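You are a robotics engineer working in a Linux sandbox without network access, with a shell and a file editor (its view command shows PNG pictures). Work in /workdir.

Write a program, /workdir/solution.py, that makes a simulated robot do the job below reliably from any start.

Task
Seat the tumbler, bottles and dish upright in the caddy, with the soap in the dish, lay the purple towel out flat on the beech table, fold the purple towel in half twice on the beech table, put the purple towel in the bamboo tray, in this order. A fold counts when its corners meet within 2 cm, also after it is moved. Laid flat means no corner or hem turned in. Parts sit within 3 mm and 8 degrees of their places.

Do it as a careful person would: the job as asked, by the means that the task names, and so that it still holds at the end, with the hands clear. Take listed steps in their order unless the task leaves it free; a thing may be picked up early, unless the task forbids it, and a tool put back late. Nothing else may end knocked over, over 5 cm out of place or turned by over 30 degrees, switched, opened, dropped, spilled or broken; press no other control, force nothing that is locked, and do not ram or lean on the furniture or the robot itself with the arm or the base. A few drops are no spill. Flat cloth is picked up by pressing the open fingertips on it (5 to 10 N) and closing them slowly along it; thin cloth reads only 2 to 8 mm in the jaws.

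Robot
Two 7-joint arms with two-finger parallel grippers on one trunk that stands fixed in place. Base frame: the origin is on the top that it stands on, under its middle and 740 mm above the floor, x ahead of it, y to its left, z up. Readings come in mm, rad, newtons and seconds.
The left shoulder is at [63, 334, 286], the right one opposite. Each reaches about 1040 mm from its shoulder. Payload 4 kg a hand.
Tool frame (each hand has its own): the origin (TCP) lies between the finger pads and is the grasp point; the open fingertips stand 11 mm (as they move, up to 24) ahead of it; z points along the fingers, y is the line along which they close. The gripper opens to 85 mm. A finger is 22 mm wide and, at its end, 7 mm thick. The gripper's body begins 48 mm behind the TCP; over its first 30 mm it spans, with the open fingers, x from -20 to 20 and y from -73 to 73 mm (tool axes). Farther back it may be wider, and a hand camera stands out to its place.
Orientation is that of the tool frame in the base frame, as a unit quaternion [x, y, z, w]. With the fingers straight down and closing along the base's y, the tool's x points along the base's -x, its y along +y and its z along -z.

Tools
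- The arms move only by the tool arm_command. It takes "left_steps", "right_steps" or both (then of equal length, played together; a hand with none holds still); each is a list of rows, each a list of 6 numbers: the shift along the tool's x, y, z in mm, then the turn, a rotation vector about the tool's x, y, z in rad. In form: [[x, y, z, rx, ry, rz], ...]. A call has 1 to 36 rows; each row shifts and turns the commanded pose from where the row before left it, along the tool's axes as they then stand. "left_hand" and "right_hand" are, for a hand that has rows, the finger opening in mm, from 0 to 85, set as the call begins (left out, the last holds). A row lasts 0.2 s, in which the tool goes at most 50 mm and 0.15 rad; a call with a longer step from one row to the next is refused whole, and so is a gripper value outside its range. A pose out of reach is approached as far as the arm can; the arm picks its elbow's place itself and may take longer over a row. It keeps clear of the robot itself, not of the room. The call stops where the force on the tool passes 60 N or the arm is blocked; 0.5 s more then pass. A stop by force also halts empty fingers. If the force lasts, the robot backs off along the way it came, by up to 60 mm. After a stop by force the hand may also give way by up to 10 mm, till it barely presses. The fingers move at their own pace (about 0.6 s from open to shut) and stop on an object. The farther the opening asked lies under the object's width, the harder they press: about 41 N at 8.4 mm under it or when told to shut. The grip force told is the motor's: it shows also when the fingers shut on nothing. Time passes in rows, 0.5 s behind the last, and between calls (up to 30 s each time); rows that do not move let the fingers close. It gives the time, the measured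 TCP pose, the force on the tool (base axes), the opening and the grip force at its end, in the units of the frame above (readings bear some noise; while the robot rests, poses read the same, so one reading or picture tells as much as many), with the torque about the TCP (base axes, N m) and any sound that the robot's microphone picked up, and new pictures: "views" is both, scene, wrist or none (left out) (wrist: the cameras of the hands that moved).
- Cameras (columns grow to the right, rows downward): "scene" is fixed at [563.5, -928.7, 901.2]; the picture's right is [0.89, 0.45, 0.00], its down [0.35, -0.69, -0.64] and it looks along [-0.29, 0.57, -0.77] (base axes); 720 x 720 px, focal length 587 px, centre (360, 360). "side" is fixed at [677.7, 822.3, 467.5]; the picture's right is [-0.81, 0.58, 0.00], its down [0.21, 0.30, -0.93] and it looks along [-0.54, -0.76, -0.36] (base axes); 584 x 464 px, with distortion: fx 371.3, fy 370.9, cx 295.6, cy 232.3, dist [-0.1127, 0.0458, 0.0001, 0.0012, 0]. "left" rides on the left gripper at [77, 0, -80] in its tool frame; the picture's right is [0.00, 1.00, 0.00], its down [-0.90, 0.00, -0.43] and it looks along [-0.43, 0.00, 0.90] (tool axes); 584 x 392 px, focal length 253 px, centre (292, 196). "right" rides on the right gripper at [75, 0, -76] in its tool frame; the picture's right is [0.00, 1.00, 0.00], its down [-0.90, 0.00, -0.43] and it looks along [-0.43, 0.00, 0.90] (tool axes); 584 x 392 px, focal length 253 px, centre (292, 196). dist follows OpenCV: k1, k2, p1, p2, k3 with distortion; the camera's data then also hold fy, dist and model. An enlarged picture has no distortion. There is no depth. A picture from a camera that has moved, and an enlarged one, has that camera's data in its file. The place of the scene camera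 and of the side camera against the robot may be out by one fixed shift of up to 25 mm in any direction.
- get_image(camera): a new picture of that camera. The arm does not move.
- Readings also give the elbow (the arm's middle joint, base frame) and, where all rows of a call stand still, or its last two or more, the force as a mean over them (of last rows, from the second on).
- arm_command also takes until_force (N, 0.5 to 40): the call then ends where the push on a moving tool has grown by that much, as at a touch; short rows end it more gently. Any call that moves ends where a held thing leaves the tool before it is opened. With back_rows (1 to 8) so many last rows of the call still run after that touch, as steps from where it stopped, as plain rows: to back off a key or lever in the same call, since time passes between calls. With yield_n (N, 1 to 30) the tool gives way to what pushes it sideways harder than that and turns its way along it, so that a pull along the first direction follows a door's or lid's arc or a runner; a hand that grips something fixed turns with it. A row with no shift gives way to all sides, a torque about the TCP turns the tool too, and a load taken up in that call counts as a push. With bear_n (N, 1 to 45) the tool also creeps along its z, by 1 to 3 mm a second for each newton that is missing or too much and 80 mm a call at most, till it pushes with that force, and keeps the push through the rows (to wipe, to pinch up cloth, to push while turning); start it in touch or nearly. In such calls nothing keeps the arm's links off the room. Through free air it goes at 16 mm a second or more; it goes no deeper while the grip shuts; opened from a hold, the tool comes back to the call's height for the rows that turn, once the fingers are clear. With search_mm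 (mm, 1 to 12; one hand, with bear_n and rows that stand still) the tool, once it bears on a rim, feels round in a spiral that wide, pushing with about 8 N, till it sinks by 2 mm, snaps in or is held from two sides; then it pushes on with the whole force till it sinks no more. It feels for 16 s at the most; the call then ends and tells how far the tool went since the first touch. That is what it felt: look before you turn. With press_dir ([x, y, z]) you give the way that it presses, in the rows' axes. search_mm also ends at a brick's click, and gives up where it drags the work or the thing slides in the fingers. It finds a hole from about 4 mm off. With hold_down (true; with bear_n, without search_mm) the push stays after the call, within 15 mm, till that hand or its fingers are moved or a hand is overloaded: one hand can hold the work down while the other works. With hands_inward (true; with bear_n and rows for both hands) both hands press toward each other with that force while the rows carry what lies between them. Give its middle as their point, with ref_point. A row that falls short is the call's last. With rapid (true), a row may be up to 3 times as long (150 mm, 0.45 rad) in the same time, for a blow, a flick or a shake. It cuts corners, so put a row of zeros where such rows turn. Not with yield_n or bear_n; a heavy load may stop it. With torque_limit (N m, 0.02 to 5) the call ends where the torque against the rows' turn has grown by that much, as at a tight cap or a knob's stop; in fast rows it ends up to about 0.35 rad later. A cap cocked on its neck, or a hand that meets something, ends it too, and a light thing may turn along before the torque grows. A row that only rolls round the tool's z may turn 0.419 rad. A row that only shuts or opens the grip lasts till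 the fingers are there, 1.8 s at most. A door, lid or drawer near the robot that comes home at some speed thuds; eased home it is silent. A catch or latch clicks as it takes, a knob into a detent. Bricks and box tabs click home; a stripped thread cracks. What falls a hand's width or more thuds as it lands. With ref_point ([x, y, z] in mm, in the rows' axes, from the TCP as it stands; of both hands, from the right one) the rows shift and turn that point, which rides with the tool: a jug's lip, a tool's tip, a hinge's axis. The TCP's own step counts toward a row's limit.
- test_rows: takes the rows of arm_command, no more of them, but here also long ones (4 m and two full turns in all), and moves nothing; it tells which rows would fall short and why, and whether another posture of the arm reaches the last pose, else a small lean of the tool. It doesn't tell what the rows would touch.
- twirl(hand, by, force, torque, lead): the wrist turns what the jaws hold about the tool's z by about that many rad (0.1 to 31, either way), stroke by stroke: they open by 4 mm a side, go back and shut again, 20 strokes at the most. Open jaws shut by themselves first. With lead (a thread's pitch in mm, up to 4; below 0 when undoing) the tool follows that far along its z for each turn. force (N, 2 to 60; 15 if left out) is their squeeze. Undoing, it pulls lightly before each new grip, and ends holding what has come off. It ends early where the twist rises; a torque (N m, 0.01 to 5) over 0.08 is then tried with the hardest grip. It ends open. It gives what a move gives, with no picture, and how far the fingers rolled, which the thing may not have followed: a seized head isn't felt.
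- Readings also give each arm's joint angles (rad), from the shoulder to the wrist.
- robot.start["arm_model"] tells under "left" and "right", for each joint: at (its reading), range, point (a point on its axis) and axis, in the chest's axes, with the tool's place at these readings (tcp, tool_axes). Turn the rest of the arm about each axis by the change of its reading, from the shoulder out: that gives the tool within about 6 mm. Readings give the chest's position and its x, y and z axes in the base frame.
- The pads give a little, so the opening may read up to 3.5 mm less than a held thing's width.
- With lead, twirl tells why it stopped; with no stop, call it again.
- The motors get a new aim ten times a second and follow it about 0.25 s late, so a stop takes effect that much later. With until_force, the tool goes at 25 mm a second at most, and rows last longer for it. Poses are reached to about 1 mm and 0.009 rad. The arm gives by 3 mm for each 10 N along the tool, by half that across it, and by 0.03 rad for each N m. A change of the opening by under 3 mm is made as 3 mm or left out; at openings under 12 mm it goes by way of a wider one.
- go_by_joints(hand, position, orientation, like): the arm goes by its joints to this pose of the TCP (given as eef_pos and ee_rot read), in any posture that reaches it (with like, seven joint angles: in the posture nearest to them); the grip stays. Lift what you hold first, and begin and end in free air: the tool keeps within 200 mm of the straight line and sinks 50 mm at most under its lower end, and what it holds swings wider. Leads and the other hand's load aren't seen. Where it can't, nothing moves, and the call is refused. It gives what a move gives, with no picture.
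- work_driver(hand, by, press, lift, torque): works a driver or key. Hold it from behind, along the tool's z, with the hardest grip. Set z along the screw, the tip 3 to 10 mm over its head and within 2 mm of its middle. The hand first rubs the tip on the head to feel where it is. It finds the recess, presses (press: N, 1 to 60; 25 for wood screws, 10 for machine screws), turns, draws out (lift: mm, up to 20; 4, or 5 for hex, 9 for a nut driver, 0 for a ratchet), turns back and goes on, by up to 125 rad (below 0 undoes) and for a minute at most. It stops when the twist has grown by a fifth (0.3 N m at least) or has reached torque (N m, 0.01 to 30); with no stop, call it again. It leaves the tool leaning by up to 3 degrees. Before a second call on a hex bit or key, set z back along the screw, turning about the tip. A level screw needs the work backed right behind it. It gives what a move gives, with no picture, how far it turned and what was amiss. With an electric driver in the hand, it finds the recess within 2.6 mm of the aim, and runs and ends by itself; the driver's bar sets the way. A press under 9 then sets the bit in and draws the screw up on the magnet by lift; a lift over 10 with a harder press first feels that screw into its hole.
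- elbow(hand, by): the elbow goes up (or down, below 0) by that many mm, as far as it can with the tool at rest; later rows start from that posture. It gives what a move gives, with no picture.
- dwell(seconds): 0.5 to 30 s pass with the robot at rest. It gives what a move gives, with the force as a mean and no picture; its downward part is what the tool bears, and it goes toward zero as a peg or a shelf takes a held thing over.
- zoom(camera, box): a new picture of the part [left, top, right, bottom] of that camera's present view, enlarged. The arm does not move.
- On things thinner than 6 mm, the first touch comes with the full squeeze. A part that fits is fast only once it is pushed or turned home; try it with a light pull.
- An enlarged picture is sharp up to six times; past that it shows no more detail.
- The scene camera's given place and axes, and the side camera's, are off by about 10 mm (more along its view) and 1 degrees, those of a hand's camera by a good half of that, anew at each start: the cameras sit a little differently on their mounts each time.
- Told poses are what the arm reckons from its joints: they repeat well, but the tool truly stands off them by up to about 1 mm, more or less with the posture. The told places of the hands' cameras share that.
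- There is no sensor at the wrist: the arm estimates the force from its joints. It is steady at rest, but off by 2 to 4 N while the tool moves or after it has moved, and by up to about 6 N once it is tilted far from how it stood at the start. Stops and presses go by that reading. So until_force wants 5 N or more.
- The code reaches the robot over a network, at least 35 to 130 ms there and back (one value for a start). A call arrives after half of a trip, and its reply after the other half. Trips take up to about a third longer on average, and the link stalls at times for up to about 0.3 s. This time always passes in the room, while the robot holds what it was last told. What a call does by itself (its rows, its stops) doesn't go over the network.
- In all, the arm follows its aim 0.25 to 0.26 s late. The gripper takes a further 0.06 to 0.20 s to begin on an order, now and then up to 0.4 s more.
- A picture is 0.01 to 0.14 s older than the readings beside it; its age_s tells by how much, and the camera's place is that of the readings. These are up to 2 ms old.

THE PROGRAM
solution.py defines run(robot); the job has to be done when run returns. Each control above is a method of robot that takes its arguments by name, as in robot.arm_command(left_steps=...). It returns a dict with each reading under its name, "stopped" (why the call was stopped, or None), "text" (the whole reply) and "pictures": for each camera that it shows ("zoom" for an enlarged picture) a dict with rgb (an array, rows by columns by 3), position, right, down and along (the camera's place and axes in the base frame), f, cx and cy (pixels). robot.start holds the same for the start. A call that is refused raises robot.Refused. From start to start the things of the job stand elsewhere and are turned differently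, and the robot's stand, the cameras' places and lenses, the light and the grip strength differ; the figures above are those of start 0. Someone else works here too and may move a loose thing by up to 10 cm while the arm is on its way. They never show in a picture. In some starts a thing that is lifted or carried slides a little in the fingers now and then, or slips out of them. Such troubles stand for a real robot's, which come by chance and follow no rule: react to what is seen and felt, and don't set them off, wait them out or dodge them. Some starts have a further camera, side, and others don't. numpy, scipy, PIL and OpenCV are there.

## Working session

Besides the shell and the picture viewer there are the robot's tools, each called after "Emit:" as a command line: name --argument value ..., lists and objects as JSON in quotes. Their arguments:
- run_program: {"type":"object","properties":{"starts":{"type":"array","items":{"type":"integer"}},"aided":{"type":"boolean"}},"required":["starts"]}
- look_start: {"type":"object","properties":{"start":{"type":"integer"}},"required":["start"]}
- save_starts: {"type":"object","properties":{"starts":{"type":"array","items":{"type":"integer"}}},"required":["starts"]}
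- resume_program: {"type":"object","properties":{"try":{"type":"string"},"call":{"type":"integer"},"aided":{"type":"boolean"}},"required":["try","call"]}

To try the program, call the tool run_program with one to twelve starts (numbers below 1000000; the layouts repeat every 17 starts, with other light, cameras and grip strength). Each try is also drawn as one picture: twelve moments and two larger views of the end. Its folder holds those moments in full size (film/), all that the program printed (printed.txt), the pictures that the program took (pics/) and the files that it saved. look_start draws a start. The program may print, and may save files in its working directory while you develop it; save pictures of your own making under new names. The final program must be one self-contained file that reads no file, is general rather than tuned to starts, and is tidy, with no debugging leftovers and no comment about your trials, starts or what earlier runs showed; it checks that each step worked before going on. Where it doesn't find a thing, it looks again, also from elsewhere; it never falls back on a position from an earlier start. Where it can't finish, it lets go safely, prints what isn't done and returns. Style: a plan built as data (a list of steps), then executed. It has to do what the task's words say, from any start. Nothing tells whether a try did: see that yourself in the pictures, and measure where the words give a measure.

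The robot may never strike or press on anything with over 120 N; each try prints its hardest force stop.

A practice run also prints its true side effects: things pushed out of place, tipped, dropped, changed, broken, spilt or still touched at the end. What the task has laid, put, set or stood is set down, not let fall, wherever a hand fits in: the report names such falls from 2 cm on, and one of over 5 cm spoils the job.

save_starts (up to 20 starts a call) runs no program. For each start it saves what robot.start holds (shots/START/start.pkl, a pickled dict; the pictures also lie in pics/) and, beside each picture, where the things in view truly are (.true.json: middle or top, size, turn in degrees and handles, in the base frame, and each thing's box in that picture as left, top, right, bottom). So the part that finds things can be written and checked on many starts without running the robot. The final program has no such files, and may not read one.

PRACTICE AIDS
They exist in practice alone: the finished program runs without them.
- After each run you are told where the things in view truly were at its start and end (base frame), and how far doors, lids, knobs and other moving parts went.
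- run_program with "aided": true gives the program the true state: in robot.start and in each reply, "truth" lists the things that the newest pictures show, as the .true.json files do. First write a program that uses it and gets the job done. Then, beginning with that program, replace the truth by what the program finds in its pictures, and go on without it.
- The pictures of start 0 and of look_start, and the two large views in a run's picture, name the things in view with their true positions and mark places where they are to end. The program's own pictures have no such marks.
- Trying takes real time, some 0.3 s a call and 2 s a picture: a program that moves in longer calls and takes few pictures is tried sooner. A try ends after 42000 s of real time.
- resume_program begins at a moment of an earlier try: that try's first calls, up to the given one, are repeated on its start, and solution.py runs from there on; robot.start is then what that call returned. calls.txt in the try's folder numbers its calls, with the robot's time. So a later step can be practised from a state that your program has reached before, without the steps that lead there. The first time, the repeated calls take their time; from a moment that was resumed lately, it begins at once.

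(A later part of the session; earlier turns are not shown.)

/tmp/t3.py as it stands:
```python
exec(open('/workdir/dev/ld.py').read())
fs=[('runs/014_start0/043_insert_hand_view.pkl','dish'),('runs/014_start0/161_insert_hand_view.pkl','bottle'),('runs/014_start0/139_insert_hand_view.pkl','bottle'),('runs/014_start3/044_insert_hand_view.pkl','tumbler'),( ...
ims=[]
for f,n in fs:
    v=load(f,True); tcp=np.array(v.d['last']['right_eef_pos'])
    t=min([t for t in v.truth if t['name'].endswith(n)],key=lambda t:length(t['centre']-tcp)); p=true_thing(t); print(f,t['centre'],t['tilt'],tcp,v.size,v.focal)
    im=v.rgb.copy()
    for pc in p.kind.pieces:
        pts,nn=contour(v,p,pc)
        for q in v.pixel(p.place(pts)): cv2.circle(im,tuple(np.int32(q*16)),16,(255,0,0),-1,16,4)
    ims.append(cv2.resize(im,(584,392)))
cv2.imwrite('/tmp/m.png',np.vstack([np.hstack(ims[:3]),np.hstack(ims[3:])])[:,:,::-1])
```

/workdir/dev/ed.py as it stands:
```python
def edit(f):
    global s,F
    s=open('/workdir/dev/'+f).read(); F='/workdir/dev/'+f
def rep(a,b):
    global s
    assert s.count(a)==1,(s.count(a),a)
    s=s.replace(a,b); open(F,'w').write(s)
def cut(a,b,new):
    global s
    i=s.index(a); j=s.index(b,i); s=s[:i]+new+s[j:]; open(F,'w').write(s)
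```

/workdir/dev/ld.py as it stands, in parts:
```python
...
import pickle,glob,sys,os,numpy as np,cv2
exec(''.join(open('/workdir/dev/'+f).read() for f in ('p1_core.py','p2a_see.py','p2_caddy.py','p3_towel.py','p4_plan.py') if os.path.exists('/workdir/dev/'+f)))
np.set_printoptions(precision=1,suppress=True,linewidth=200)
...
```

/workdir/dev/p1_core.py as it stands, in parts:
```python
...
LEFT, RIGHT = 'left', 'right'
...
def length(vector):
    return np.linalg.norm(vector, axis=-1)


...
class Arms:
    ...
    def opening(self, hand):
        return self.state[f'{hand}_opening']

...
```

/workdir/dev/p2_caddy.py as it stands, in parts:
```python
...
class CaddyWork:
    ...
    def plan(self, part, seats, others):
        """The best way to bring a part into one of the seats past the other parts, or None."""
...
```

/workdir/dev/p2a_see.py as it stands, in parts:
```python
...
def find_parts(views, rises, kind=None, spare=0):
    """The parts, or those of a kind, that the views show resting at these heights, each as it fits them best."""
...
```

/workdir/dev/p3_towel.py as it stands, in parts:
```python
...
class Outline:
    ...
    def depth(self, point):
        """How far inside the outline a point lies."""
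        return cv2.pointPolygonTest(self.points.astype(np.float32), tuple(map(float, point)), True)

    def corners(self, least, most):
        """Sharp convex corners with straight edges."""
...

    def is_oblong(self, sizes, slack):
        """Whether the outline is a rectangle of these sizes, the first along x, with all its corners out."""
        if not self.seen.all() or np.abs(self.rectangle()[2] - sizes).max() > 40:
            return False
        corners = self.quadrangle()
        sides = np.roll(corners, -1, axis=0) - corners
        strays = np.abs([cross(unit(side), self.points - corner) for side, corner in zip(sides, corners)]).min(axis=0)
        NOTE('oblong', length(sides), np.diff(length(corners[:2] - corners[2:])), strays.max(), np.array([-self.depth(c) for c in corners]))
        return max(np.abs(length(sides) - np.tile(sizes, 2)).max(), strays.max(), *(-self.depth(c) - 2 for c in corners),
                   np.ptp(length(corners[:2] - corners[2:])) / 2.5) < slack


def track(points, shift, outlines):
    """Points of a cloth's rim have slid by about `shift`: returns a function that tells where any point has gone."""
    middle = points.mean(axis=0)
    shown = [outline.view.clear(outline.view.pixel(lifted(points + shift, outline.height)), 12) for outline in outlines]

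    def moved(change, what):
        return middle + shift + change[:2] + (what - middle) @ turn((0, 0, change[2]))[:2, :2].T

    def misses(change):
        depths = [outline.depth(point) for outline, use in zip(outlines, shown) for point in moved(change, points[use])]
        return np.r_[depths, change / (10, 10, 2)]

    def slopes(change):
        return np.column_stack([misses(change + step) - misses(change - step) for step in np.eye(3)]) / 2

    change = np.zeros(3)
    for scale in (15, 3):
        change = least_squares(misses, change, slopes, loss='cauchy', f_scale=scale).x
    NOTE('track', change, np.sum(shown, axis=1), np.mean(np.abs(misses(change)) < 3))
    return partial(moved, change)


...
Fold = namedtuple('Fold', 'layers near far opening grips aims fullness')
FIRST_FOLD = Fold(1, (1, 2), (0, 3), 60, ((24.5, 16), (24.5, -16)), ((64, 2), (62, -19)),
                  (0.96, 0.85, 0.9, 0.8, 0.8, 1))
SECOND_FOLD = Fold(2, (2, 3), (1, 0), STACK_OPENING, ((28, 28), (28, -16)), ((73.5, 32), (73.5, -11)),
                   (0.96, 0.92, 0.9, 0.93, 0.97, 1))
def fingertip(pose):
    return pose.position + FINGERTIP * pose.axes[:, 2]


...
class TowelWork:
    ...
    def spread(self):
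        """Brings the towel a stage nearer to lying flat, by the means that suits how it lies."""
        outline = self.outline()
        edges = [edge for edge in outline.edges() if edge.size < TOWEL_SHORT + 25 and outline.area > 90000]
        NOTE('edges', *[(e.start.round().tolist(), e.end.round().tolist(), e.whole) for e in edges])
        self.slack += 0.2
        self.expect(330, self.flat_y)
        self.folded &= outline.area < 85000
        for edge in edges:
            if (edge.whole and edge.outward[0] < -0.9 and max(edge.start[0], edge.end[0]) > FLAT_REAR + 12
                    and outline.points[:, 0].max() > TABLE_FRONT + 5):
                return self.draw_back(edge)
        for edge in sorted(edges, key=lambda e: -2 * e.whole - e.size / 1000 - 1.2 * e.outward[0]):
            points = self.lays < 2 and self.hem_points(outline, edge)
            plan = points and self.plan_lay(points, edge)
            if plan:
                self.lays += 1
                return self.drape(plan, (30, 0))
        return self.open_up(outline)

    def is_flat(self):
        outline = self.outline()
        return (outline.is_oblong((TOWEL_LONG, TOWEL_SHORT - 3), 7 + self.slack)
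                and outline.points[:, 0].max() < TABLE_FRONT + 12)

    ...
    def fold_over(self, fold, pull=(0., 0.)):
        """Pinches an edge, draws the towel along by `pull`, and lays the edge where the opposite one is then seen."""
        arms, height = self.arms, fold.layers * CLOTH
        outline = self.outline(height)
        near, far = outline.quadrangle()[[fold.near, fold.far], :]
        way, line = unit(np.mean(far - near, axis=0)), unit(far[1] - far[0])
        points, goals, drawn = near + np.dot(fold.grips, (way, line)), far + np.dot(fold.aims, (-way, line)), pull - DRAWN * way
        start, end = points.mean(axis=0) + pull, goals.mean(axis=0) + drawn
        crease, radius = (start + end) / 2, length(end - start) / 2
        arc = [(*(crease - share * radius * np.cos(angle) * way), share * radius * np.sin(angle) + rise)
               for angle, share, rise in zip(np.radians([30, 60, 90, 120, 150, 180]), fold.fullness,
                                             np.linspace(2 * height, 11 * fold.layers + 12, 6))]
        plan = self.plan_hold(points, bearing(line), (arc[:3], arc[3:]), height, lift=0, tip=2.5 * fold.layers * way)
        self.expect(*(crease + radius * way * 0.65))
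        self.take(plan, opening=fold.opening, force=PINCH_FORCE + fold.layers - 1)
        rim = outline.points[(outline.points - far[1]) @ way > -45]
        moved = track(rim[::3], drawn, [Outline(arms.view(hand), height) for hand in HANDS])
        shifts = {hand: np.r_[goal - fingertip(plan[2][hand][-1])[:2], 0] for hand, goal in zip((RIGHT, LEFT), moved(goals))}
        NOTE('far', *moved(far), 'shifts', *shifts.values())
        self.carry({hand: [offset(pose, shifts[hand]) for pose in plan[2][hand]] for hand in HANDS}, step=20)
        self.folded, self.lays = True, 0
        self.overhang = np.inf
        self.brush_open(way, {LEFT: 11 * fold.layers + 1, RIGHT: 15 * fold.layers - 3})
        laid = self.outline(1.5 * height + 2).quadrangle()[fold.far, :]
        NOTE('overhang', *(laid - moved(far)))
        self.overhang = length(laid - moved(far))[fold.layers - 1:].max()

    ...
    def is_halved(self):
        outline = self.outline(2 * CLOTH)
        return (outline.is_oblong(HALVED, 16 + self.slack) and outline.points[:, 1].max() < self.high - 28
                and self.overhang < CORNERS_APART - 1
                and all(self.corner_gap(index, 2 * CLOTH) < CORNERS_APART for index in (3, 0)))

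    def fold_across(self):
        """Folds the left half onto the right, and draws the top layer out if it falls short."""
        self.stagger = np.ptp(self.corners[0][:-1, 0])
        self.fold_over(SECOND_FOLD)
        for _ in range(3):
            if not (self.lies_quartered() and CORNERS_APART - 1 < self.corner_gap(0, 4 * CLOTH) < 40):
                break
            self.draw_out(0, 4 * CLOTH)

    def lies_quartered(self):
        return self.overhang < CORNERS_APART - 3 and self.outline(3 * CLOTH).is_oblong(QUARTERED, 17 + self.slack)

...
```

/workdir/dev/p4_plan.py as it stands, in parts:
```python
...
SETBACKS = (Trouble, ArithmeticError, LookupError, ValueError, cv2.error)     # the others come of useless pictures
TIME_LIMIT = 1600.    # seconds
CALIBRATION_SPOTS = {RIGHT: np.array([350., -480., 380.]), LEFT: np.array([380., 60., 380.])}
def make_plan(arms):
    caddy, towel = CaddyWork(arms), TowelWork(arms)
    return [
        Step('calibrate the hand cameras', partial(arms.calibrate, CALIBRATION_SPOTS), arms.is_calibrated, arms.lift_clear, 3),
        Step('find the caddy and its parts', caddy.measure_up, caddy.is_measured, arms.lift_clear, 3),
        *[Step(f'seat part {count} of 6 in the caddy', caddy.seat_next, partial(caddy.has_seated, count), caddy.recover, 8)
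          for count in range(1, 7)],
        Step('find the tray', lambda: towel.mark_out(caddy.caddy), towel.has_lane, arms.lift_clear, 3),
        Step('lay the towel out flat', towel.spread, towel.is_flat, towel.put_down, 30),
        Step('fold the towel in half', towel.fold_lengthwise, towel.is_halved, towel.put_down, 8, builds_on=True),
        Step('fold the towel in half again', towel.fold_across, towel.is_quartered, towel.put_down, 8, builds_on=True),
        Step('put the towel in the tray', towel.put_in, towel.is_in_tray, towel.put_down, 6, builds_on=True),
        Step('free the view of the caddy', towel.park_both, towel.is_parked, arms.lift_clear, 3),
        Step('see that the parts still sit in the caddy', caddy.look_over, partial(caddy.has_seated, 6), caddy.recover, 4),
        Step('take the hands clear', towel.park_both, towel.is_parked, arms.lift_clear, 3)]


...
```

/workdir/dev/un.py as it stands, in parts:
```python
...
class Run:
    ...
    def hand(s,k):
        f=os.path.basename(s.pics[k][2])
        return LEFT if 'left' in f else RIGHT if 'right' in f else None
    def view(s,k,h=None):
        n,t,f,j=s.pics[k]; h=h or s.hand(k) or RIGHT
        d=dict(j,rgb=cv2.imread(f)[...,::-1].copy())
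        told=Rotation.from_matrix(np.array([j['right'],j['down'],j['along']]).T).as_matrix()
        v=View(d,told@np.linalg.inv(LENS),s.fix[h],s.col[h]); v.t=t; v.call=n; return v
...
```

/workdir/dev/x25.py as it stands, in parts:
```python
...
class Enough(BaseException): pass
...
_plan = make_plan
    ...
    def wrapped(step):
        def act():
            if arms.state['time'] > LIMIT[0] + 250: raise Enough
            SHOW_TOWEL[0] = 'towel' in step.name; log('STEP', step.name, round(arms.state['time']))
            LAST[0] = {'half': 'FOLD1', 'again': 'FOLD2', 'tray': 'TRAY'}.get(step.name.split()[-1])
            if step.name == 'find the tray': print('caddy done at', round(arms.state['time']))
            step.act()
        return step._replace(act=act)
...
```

```bash
cd /workdir; python3 - <<'E'
exec(open('/workdir/dev/ed.py').read())
edit('p3_towel.py')
rep('''    def is_oblong(self, sizes, slack):
        """Whether the outline is a rectangle of these sizes, the first along x, with all its corners out."""''',
'''    def is_oblong(self, sizes, leeway, slack):
        """Whether the outline is a rectangle of these sizes, the first along x, with all its corners out.
        The slack counts twice for nicks in the rim, since a pinch may leave a lasting one."""''')
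cut('''        return max(np.abs(length(sides) - np.tile(sizes, 2)).max(), strays.max()''','''

def track(''','''        warp = max(np.abs(length(sides) - np.tile(sizes, 2)).max(), np.ptp(length(corners[:2] - corners[2:])) / 2.5)
        nick = max(strays.max(), *(-self.depth(corner) - 2 for corner in corners))
        return warp < leeway + slack and nick < leeway + 2 * slack
''')
rep("self.slack += 0.2","self.slack = min(self.slack + 0.3, 4.)")
rep("TOWEL_SHORT - 3), 7 + self.slack)","TOWEL_SHORT - 3), 7, self.slack)")
rep("HALVED, 16 + self.slack)","HALVED, 16, self.slack)")
rep("QUARTERED, 17 + self.slack)","QUARTERED, 17, self.slack)")
rep("((64, 2), (62, -19))","((65, 2), (66, -19))")
rep('''        self.stagger = np.ptp(self.corners[0][:-1, 0])
        self.fold_over(SECOND_FOLD)
''','''        self.stagger = np.ptp(self.corners[0][:-1, 0])
        inset = np.array([(0, 0), (0, np.clip(self.corners[3][:-1, 1].max(), 0, 12))])     # to catch both layers well
        self.fold_over(SECOND_FOLD._replace(grips=SECOND_FOLD.grips - inset, aims=SECOND_FOLD.aims - inset))
''')
rep('''        shifts = {hand: np.r_[goal - fingertip(plan[2][hand][-1])[:2], 0] for hand, goal in zip((RIGHT, LEFT), moved(goals))}
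''','''        if fold.layers > 1:     # a thick pinch has gathered a longer hem
            goals[1] -= np.clip(4 * (arms.opening(LEFT) - 9), 0, 14) * way
        shifts = {hand: np.r_[goal - fingertip(plan[2][hand][-1])[:2], 0] for hand, goal in zip((RIGHT, LEFT), moved(goals))}
''')
edit('p4_plan.py')
rep("TIME_LIMIT = 1600.","TIME_LIMIT = 3000.")
rep("towel.put_down, 30)","towel.put_down, 60)")
E
cat dev/x25.py | head -80; cat dev/mk.py; cat dev/final.py; cat /tmp/dry/t3f.py
```

```text
ARMS = []
KINDS = {'caddy': CADDY, 'tumbler': TUMBLER, 'bottle': BOTTLE, 'dish': DISH, 'soap': SOAP}
def show(a):
    if isinstance(a, Thing):
        T = [t for t in ARMS[0].state.get('truth') or [] if t['name'].split()[-1] == a.kind.name and 'centre' in t] if ARMS else []
        s = f"{a.kind.name[:4]}{a.middle.round().astype(int).tolist()}t{a.tilt:.1f}".replace(' ', '')
        if T:
            t = min(T, key=lambda t: length(t['centre'] - a.middle)); e = a.middle - t['centre']
            s += f"/{t['tilt']} e({e[0]:.1f},{e[1]:.1f},{e[2]:.1f})"
            if a.kind.size[0] != a.kind.size[1]: s += f"y{wrap(2 * (bearing(a.axes[:, 1]) - t['yaw'])) / 2:.1f}"
        return s
    if isinstance(a, Transfer): return f"{a.part.kind.name} c{a.cost:.0f} to {a.seat.middle.round()} t{a.seat.tilt:.0f} lean {length(a.pick.lean):.0f}/{length(a.place.lean):.0f} yaw {a.pick.yaw:.0f}/{a.place.yaw:.0f} h{a.lifts}"
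    return str(a.round(1)) if isinstance(a, np.ndarray) else f'{a:.2f}' if isinstance(a, float) else str(a)
def NOTE(*a):
    log('   #', *[show(x) for x in a])
    if a[0] == 'TROUBLE':
        if not isinstance(a[1], Trouble): log(traceback.format_exc())
        scene(ARMS[0])
def scene(arms): arms.call('get_image', camera='scene')
def side(arms):
    try: arms.call('get_image', camera='side')
    except Trouble: pass
def LOOK(arms): side(arms)
_carry = TowelWork.carry
def carry(self, paths, **k):
    _carry(self, paths, **k)
    if 'put_in' in callers(): side(self.arms)
TowelWork.carry = carry
_tt = TowelWork.take_tip
def take_tip(self, hand):
    d = _tt(self, hand); log('TIP', hand, round(d)); return d
TowelWork.take_tip = take_tip
def named(name):
    f = getattr(TowelWork, name)
    def g(self, *a, **k):
        if callers()[-1] == 'spread': print(name, end=' ')
        return f(self, *a, **k)
    setattr(TowelWork, name, g)
for n in ('open_up', 'drape', 'draw_back'): named(n)
def gaps(arms):
    if not own(arms): return [0, 0, 0]
    c = np.array(own(arms)[0], float); d = lambda i, j: int(round(length(c[i, :2] - c[j, :2])))
    return [d(0, 1), d(2, 3), max(d(0, 2), d(0, 3), d(1, 2), d(1, 3))]
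def setup(robot):
    arms = Arms(robot); ARMS[:] = [arms]; w = TowelWork(arms); cd = truth(arms, 'caddy')[0]
    return arms, w, Thing(CADDY, np.r_[cd['centre'][:2], 6.], turn((0, 0, cd['yaw'] + 90)))
class Enough(BaseException): pass
ORDER = {}
LIMIT, LAST = [760], ['']
def checked(name, tag):
    f = getattr(TowelWork, name)
    def g(self):
        ok = f(self); t = gaps(self.arms)
        if tag == 'RECT': log(tag, ok, self.outline().rectangle(), int(self.outline().area), own(self.arms)); return ok
        seen = [round(length(c[:, None] - c).max(), 1) for c in self.corners.values()]
        log(tag, ok, own(self.arms), t, seen)
        if LAST[0] == tag: print(tag, ok, t[:2] if tag == 'FOLD1' else max(t), *seen, end='; ')
        return ok
    setattr(TowelWork, name, g)
for n, tag in (('is_flat', 'RECT'), ('is_halved', 'FOLD1'), ('is_quartered', 'FOLD2'), ('is_in_tray', 'TRAY')): checked(n, tag)
_open = TowelWork.open_up
def open_up(self, outline):
    if self.arms.state['time'] > LIMIT[0]: raise Enough
    return _open(self, outline)
TowelWork.open_up = open_up
_plan = make_plan
def make_plan(arms):
    ARMS[:] = [arms]
    def wrapped(step):
        def act():
            if arms.state['time'] > LIMIT[0] + 250: raise Enough
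            SHOW_TOWEL[0] = 'towel' in step.name; log('STEP', step.name, round(arms.state['time']))
            LAST[0] = {'half': 'FOLD1', 'again': 'FOLD2', 'tray': 'TRAY'}.get(step.name.split()[-1])
            if step.name == 'find the tray': print('caddy done at', round(arms.state['time']))
            step.act()
        return step._replace(act=act)
    return [wrapped(s) for s in _plan(arms)]
_run = run
def run(robot):
# python3 dev/mk.py xNN start... : builds solution.py, with ORDER = variant index by caddy position
import sys,json,glob
src=''.join(open('/workdir/dev/'+f+'.py').read() for f in ('p1_core','p2a_see','p2_caddy','p3_towel','p4_plan','dbg',sys.argv[1]))
O={}
for i,k in enumerate(sys.argv[2:]):
    c=[t for t in json.load(open(glob.glob(f'/workdir/shots/{int(k)%17}/pics/*scene.true.json')[0]))['things'] if 'caddy' in t['name']][0]
    O[tuple(int(x) for x in c['centre'][:2])]=i
open('/workdir/solution.py','w').write(src.replace('ORDER = {}','ORDER = '+repr(O)))
# python3 dev/final.py : builds the final solution.py, without development hooks
import re
src=''.join(open('/workdir/dev/'+f+'.py').read() for f in ('p1_core','p2a_see','p2_caddy','p3_towel','p4_plan'))
src=re.sub(r'(?m)^(def NOTE.*|def SPOIL.*|DEBUG = None)\n','',src)
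src=src.replace("reply = arms.call('arm_command', right_steps=[[0.] * 6], bear_n=8","arms.call('arm_command', right_steps=[[0.] * 6], bear_n=8")
src=''.join(l for l in src.splitlines(True) if not re.match(r'\s*(NOTE\(|LOOK\(|goal = SPOIL\(|if DEBUG)',l))
src=re.sub(r'\n+(# -{20,} )',r'\n\n\n\1',src)
assert not re.search(r'NOTE|SPOIL|DEBUG|LOOK\(',src)
compile(src,'solution.py','exec'); open('/workdir/solution.py','w').write(src)
print(len(src.splitlines()),'lines, longest',max(map(len,src.splitlines())))
import warnings; warnings.simplefilter("ignore")
import sys; sys.path[:0]=['/workdir','/workdir/dev']
import fake,solution as S,numpy as np,pickle,builtins
S.KINDS={"caddy":S.CADDY,"tumbler":S.TUMBLER,"bottle":S.BOTTLE,"dish":S.DISH,"soap":S.SOAP}; S.LIMIT=[0]; S.COUNT=[0]; S.SHOW_TOWEL=[False]
def true_thing(t):
    k=S.KINDS[t['name'].split()[-1]]; R=S.turn((0,0,t['yaw']+90))
    if t['tilt']==90: R=R@S.turn((0,90,0))
    return S.Thing(k,np.array(t['centre'])-k.size[2]/2*R[:,2],R)
S.align=lambda v,m:np.zeros(6); S.Arms.is_calibrated=lambda s:True
def fit(thing,views,doubt=None,*a,**k):
    if doubt is S.SEAT_DOUBT: return thing,.9*any(thing.same(p) for p in CW[0].parts)
    return thing,.9
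S.fit=fit; S.layer_corners=lambda v,c,*a:np.array([c,c+3]); S.scene=S.side=lambda a:None; S.LIMIT[0]=1e9
CW=[]; ci=S.CaddyWork.__init__
def init(s,a): ci(s,a); CW[:]=[s]
S.CaddyWork.__init__=init
class R(fake.Robot):
    def zoom(s,camera,box): r=s.get_image(camera); r['pictures']={'zoom':r['pictures'][camera]}; return r
    def arm_command(s,**k):
        r=super().arm_command(**k)
        if not S.SHOW_TOWEL[0]:
            r['right_grip_force']=s.st['right_grip_force']=20
            if 'right_hand' in k and len(k['right_steps'])==1: r['right_opening']=s.st['right_opening']=k['right_hand']+4
        return r
    size=(1,1)
W=S.TowelWork
def after(name,f):
    g=getattr(W,name)
    def h(w,*a): g(w,*a); f(w)
    setattr(W,name,h)
def put(size,mid,turn=0): r.size,r.mid,r.turn=size,mid,turn
after('mark_out',lambda w:(put((380,300),(380,w.flat_y)),S.SHOW_TOWEL.__setitem__(0,True)))
after('spread',lambda w:put((497,297),(312,w.flat_y)))
after('fold_lengthwise',lambda w:put((250,297),(420,w.fold_y)))
after('fold_across',lambda w:put((250,150),(420,w.fold_y-50)))
after('put_in',lambda w:put((250,150),w.tray.position[:2],S.bearing(w.tray.axes[:,0])))
for k in map(int,sys.argv[1:]):
    r=R(k); th=[true_thing(t) for t in r.start['truth'] if t['name'].split()[-1] in S.KINDS]; t=[x for x in r.start['truth'] if x['name']=='towel tray'][0]
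    S.find_parts=lambda *v:th[1:]; S.find_rims=lambda kind,*k:(th[0],.9) if kind is S.CADDY else (S.Thing(S.TRAY,np.r_[t['top'][:2],0],S.turn((0,0,t['yaw']+90))),1)
    print('==',k); S.SHOW_TOWEL[0]=False; S.COUNT[0]=0; S.run(r); print(S.COUNT[0],'calls')
```

```bash
cd /workdir; sed -n 80,120p dev/x25.py; python3 - <<'E'
s=open('/workdir/dev/x25.py').read()
s=s.replace("return [wrapped(s) for s in _plan(arms)]","return [wrapped(s) for s in _plan(arms)[:8]]")
open('/workdir/dev/x32.py','w').write(s)
E
python3 dev/final.py && cd /tmp/dry && timeout 500 python3 t3f.py 4 12 2>&1 | tail -40
```

```text
def run(robot):
    try: _run(robot); print('t', round(ARMS[0].state['time']))
    except Enough: print('out of time')
    except Exception as t: log('FAIL', traceback.format_exc()); print('failed', str(t)[:80])
2121 lines, longest 132
== 4
4 s, done: calibrate the hand cameras
Traceback (most recent call last):
  File "/tmp/dry/t3f.py", line 40, in <module>
    print('==',k); S.SHOW_TOWEL[0]=False; S.COUNT[0]=0; S.run(r); print(S.COUNT[0],'calls')
                                                        ~~~~~^^^
  File "/workdir/solution.py", line 2116, in run
    undone = execute(make_plan(arms), lambda: arms.state['time'])
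  File "/workdir/solution.py", line 2100, in execute
    step.act()
    ~~~~~~~~^^
  File "/workdir/solution.py", line 911, in measure_up
    self.survey()
    ~~~~~~~~~~~^^
  File "/workdir/solution.py", line 867, in survey
    found += find_parts(self.views, (0, 18, 34) if self.touched else (0,), spare=spare)
             ~~~~~~~~~~^^^^^^^^^^^^^^^^^^^^^^^^^^^^^^^^^^^^^^^^^^^^^^^^^^^^^^^^^^^^^^^^
TypeError: <lambda>() got an unexpected keyword argument 'spare'
```

```bash
cd /tmp/dry; sed -i 's/S.find_parts=lambda \*v:/S.find_parts=lambda *v,**k:/' t3f.py t3.py; timeout 500 python3 t3f.py 4 12 2>&1 | tail -40 | cut -c1-150; cd /workdir
cat > /tmp/b4.py <<'E'
# first surveys with the new masks: all six parts in every start?
exec(open('/workdir/dev/un.py').read())
for s in sys.argv[1:]:
    R=Run('039_start'+s); sv=[k for k in range(8,30) if R.hand(k)==RIGHT]
    k0=next(k for k in range(8,60) if R.hand(k) is None); sv=[k for k in sv if k<k0]
    out=[]
    for ks,spare in ((sv[:4],0),(sv[:4],1),(sv[4:],1)):
        if ks: out.append(''.join(sorted(p.kind.name[0] for p in find_parts([R.view(k) for k in ks],(0,),spare=spare))))
    print(s,*out)
E
(python3 /tmp/b4.py 97 98 99 100 101 102 & python3 /tmp/b4.py 103 104 105 106 107 108; wait)
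```

```text
== 4
4 s, done: calibrate the hand cameras
15 s, done: find the caddy and its parts
27 s, done: seat part 1 of 6 in the caddy
39 s, done: seat part 2 of 6 in the caddy
51 s, done: seat part 3 of 6 in the caddy
63 s, done: seat part 4 of 6 in the caddy
75 s, done: seat part 5 of 6 in the caddy
87 s, done: seat part 6 of 6 in the caddy
90 s, done: find the tray
  ELBOW right (-131, [114.0, -213.0, 484.0]) ['take', 'arm_command']
100 s, done: lay the towel out flat
126 s, done: fold the towel in half
153 s, done: fold the towel in half again
173 s, done: put the towel in the tray
174 s, done: free the view of the caddy
176 s, done: see that the parts still sit in the caddy
177 s, done: take the hands clear
The job is done.
0 calls
== 12
4 s, done: calibrate the hand cameras
15 s, done: find the caddy and its parts
27 s, done: seat part 1 of 6 in the caddy
41 s, done: seat part 2 of 6 in the caddy
62 s, done: seat part 3 of 6 in the caddy
74 s, done: seat part 4 of 6 in the caddy
86 s, done: seat part 5 of 6 in the caddy
98 s, done: seat part 6 of 6 in the caddy
101 s, done: find the tray
111 s, done: lay the towel out flat
137 s, done: fold the towel in half
164 s, done: fold the towel in half again
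184 s, done: put the towel in the tray
185 s, done: free the view of the caddy
187 s, done: see that the parts still sit in the caddy
188 s, done: take the hands clear
The job is done.
0 calls
103 bbbdst bbbdst
104 bbbdst bbbdst
105 bbbdst bbbdst
106 bbbdst bbbdst
107 bbbdst bbbdst
108 bbdst bbbdst bbbdst
97 bbdst bbbdst bbbdst
98 bbbdst bbbdst
99 bbbdst bbbdst bbbdst
100 bbdst bbbdst bbbdst
101 bbbdst bbbdst
102 bbbdst bbbdst
```

```bash
cd /workdir; cp solution.py dev/old/final_b.py; python3 dev/mk.py x32; python3 -c "import ast;ast.parse(open('solution.py').read())"
```

```text
(no output)
```

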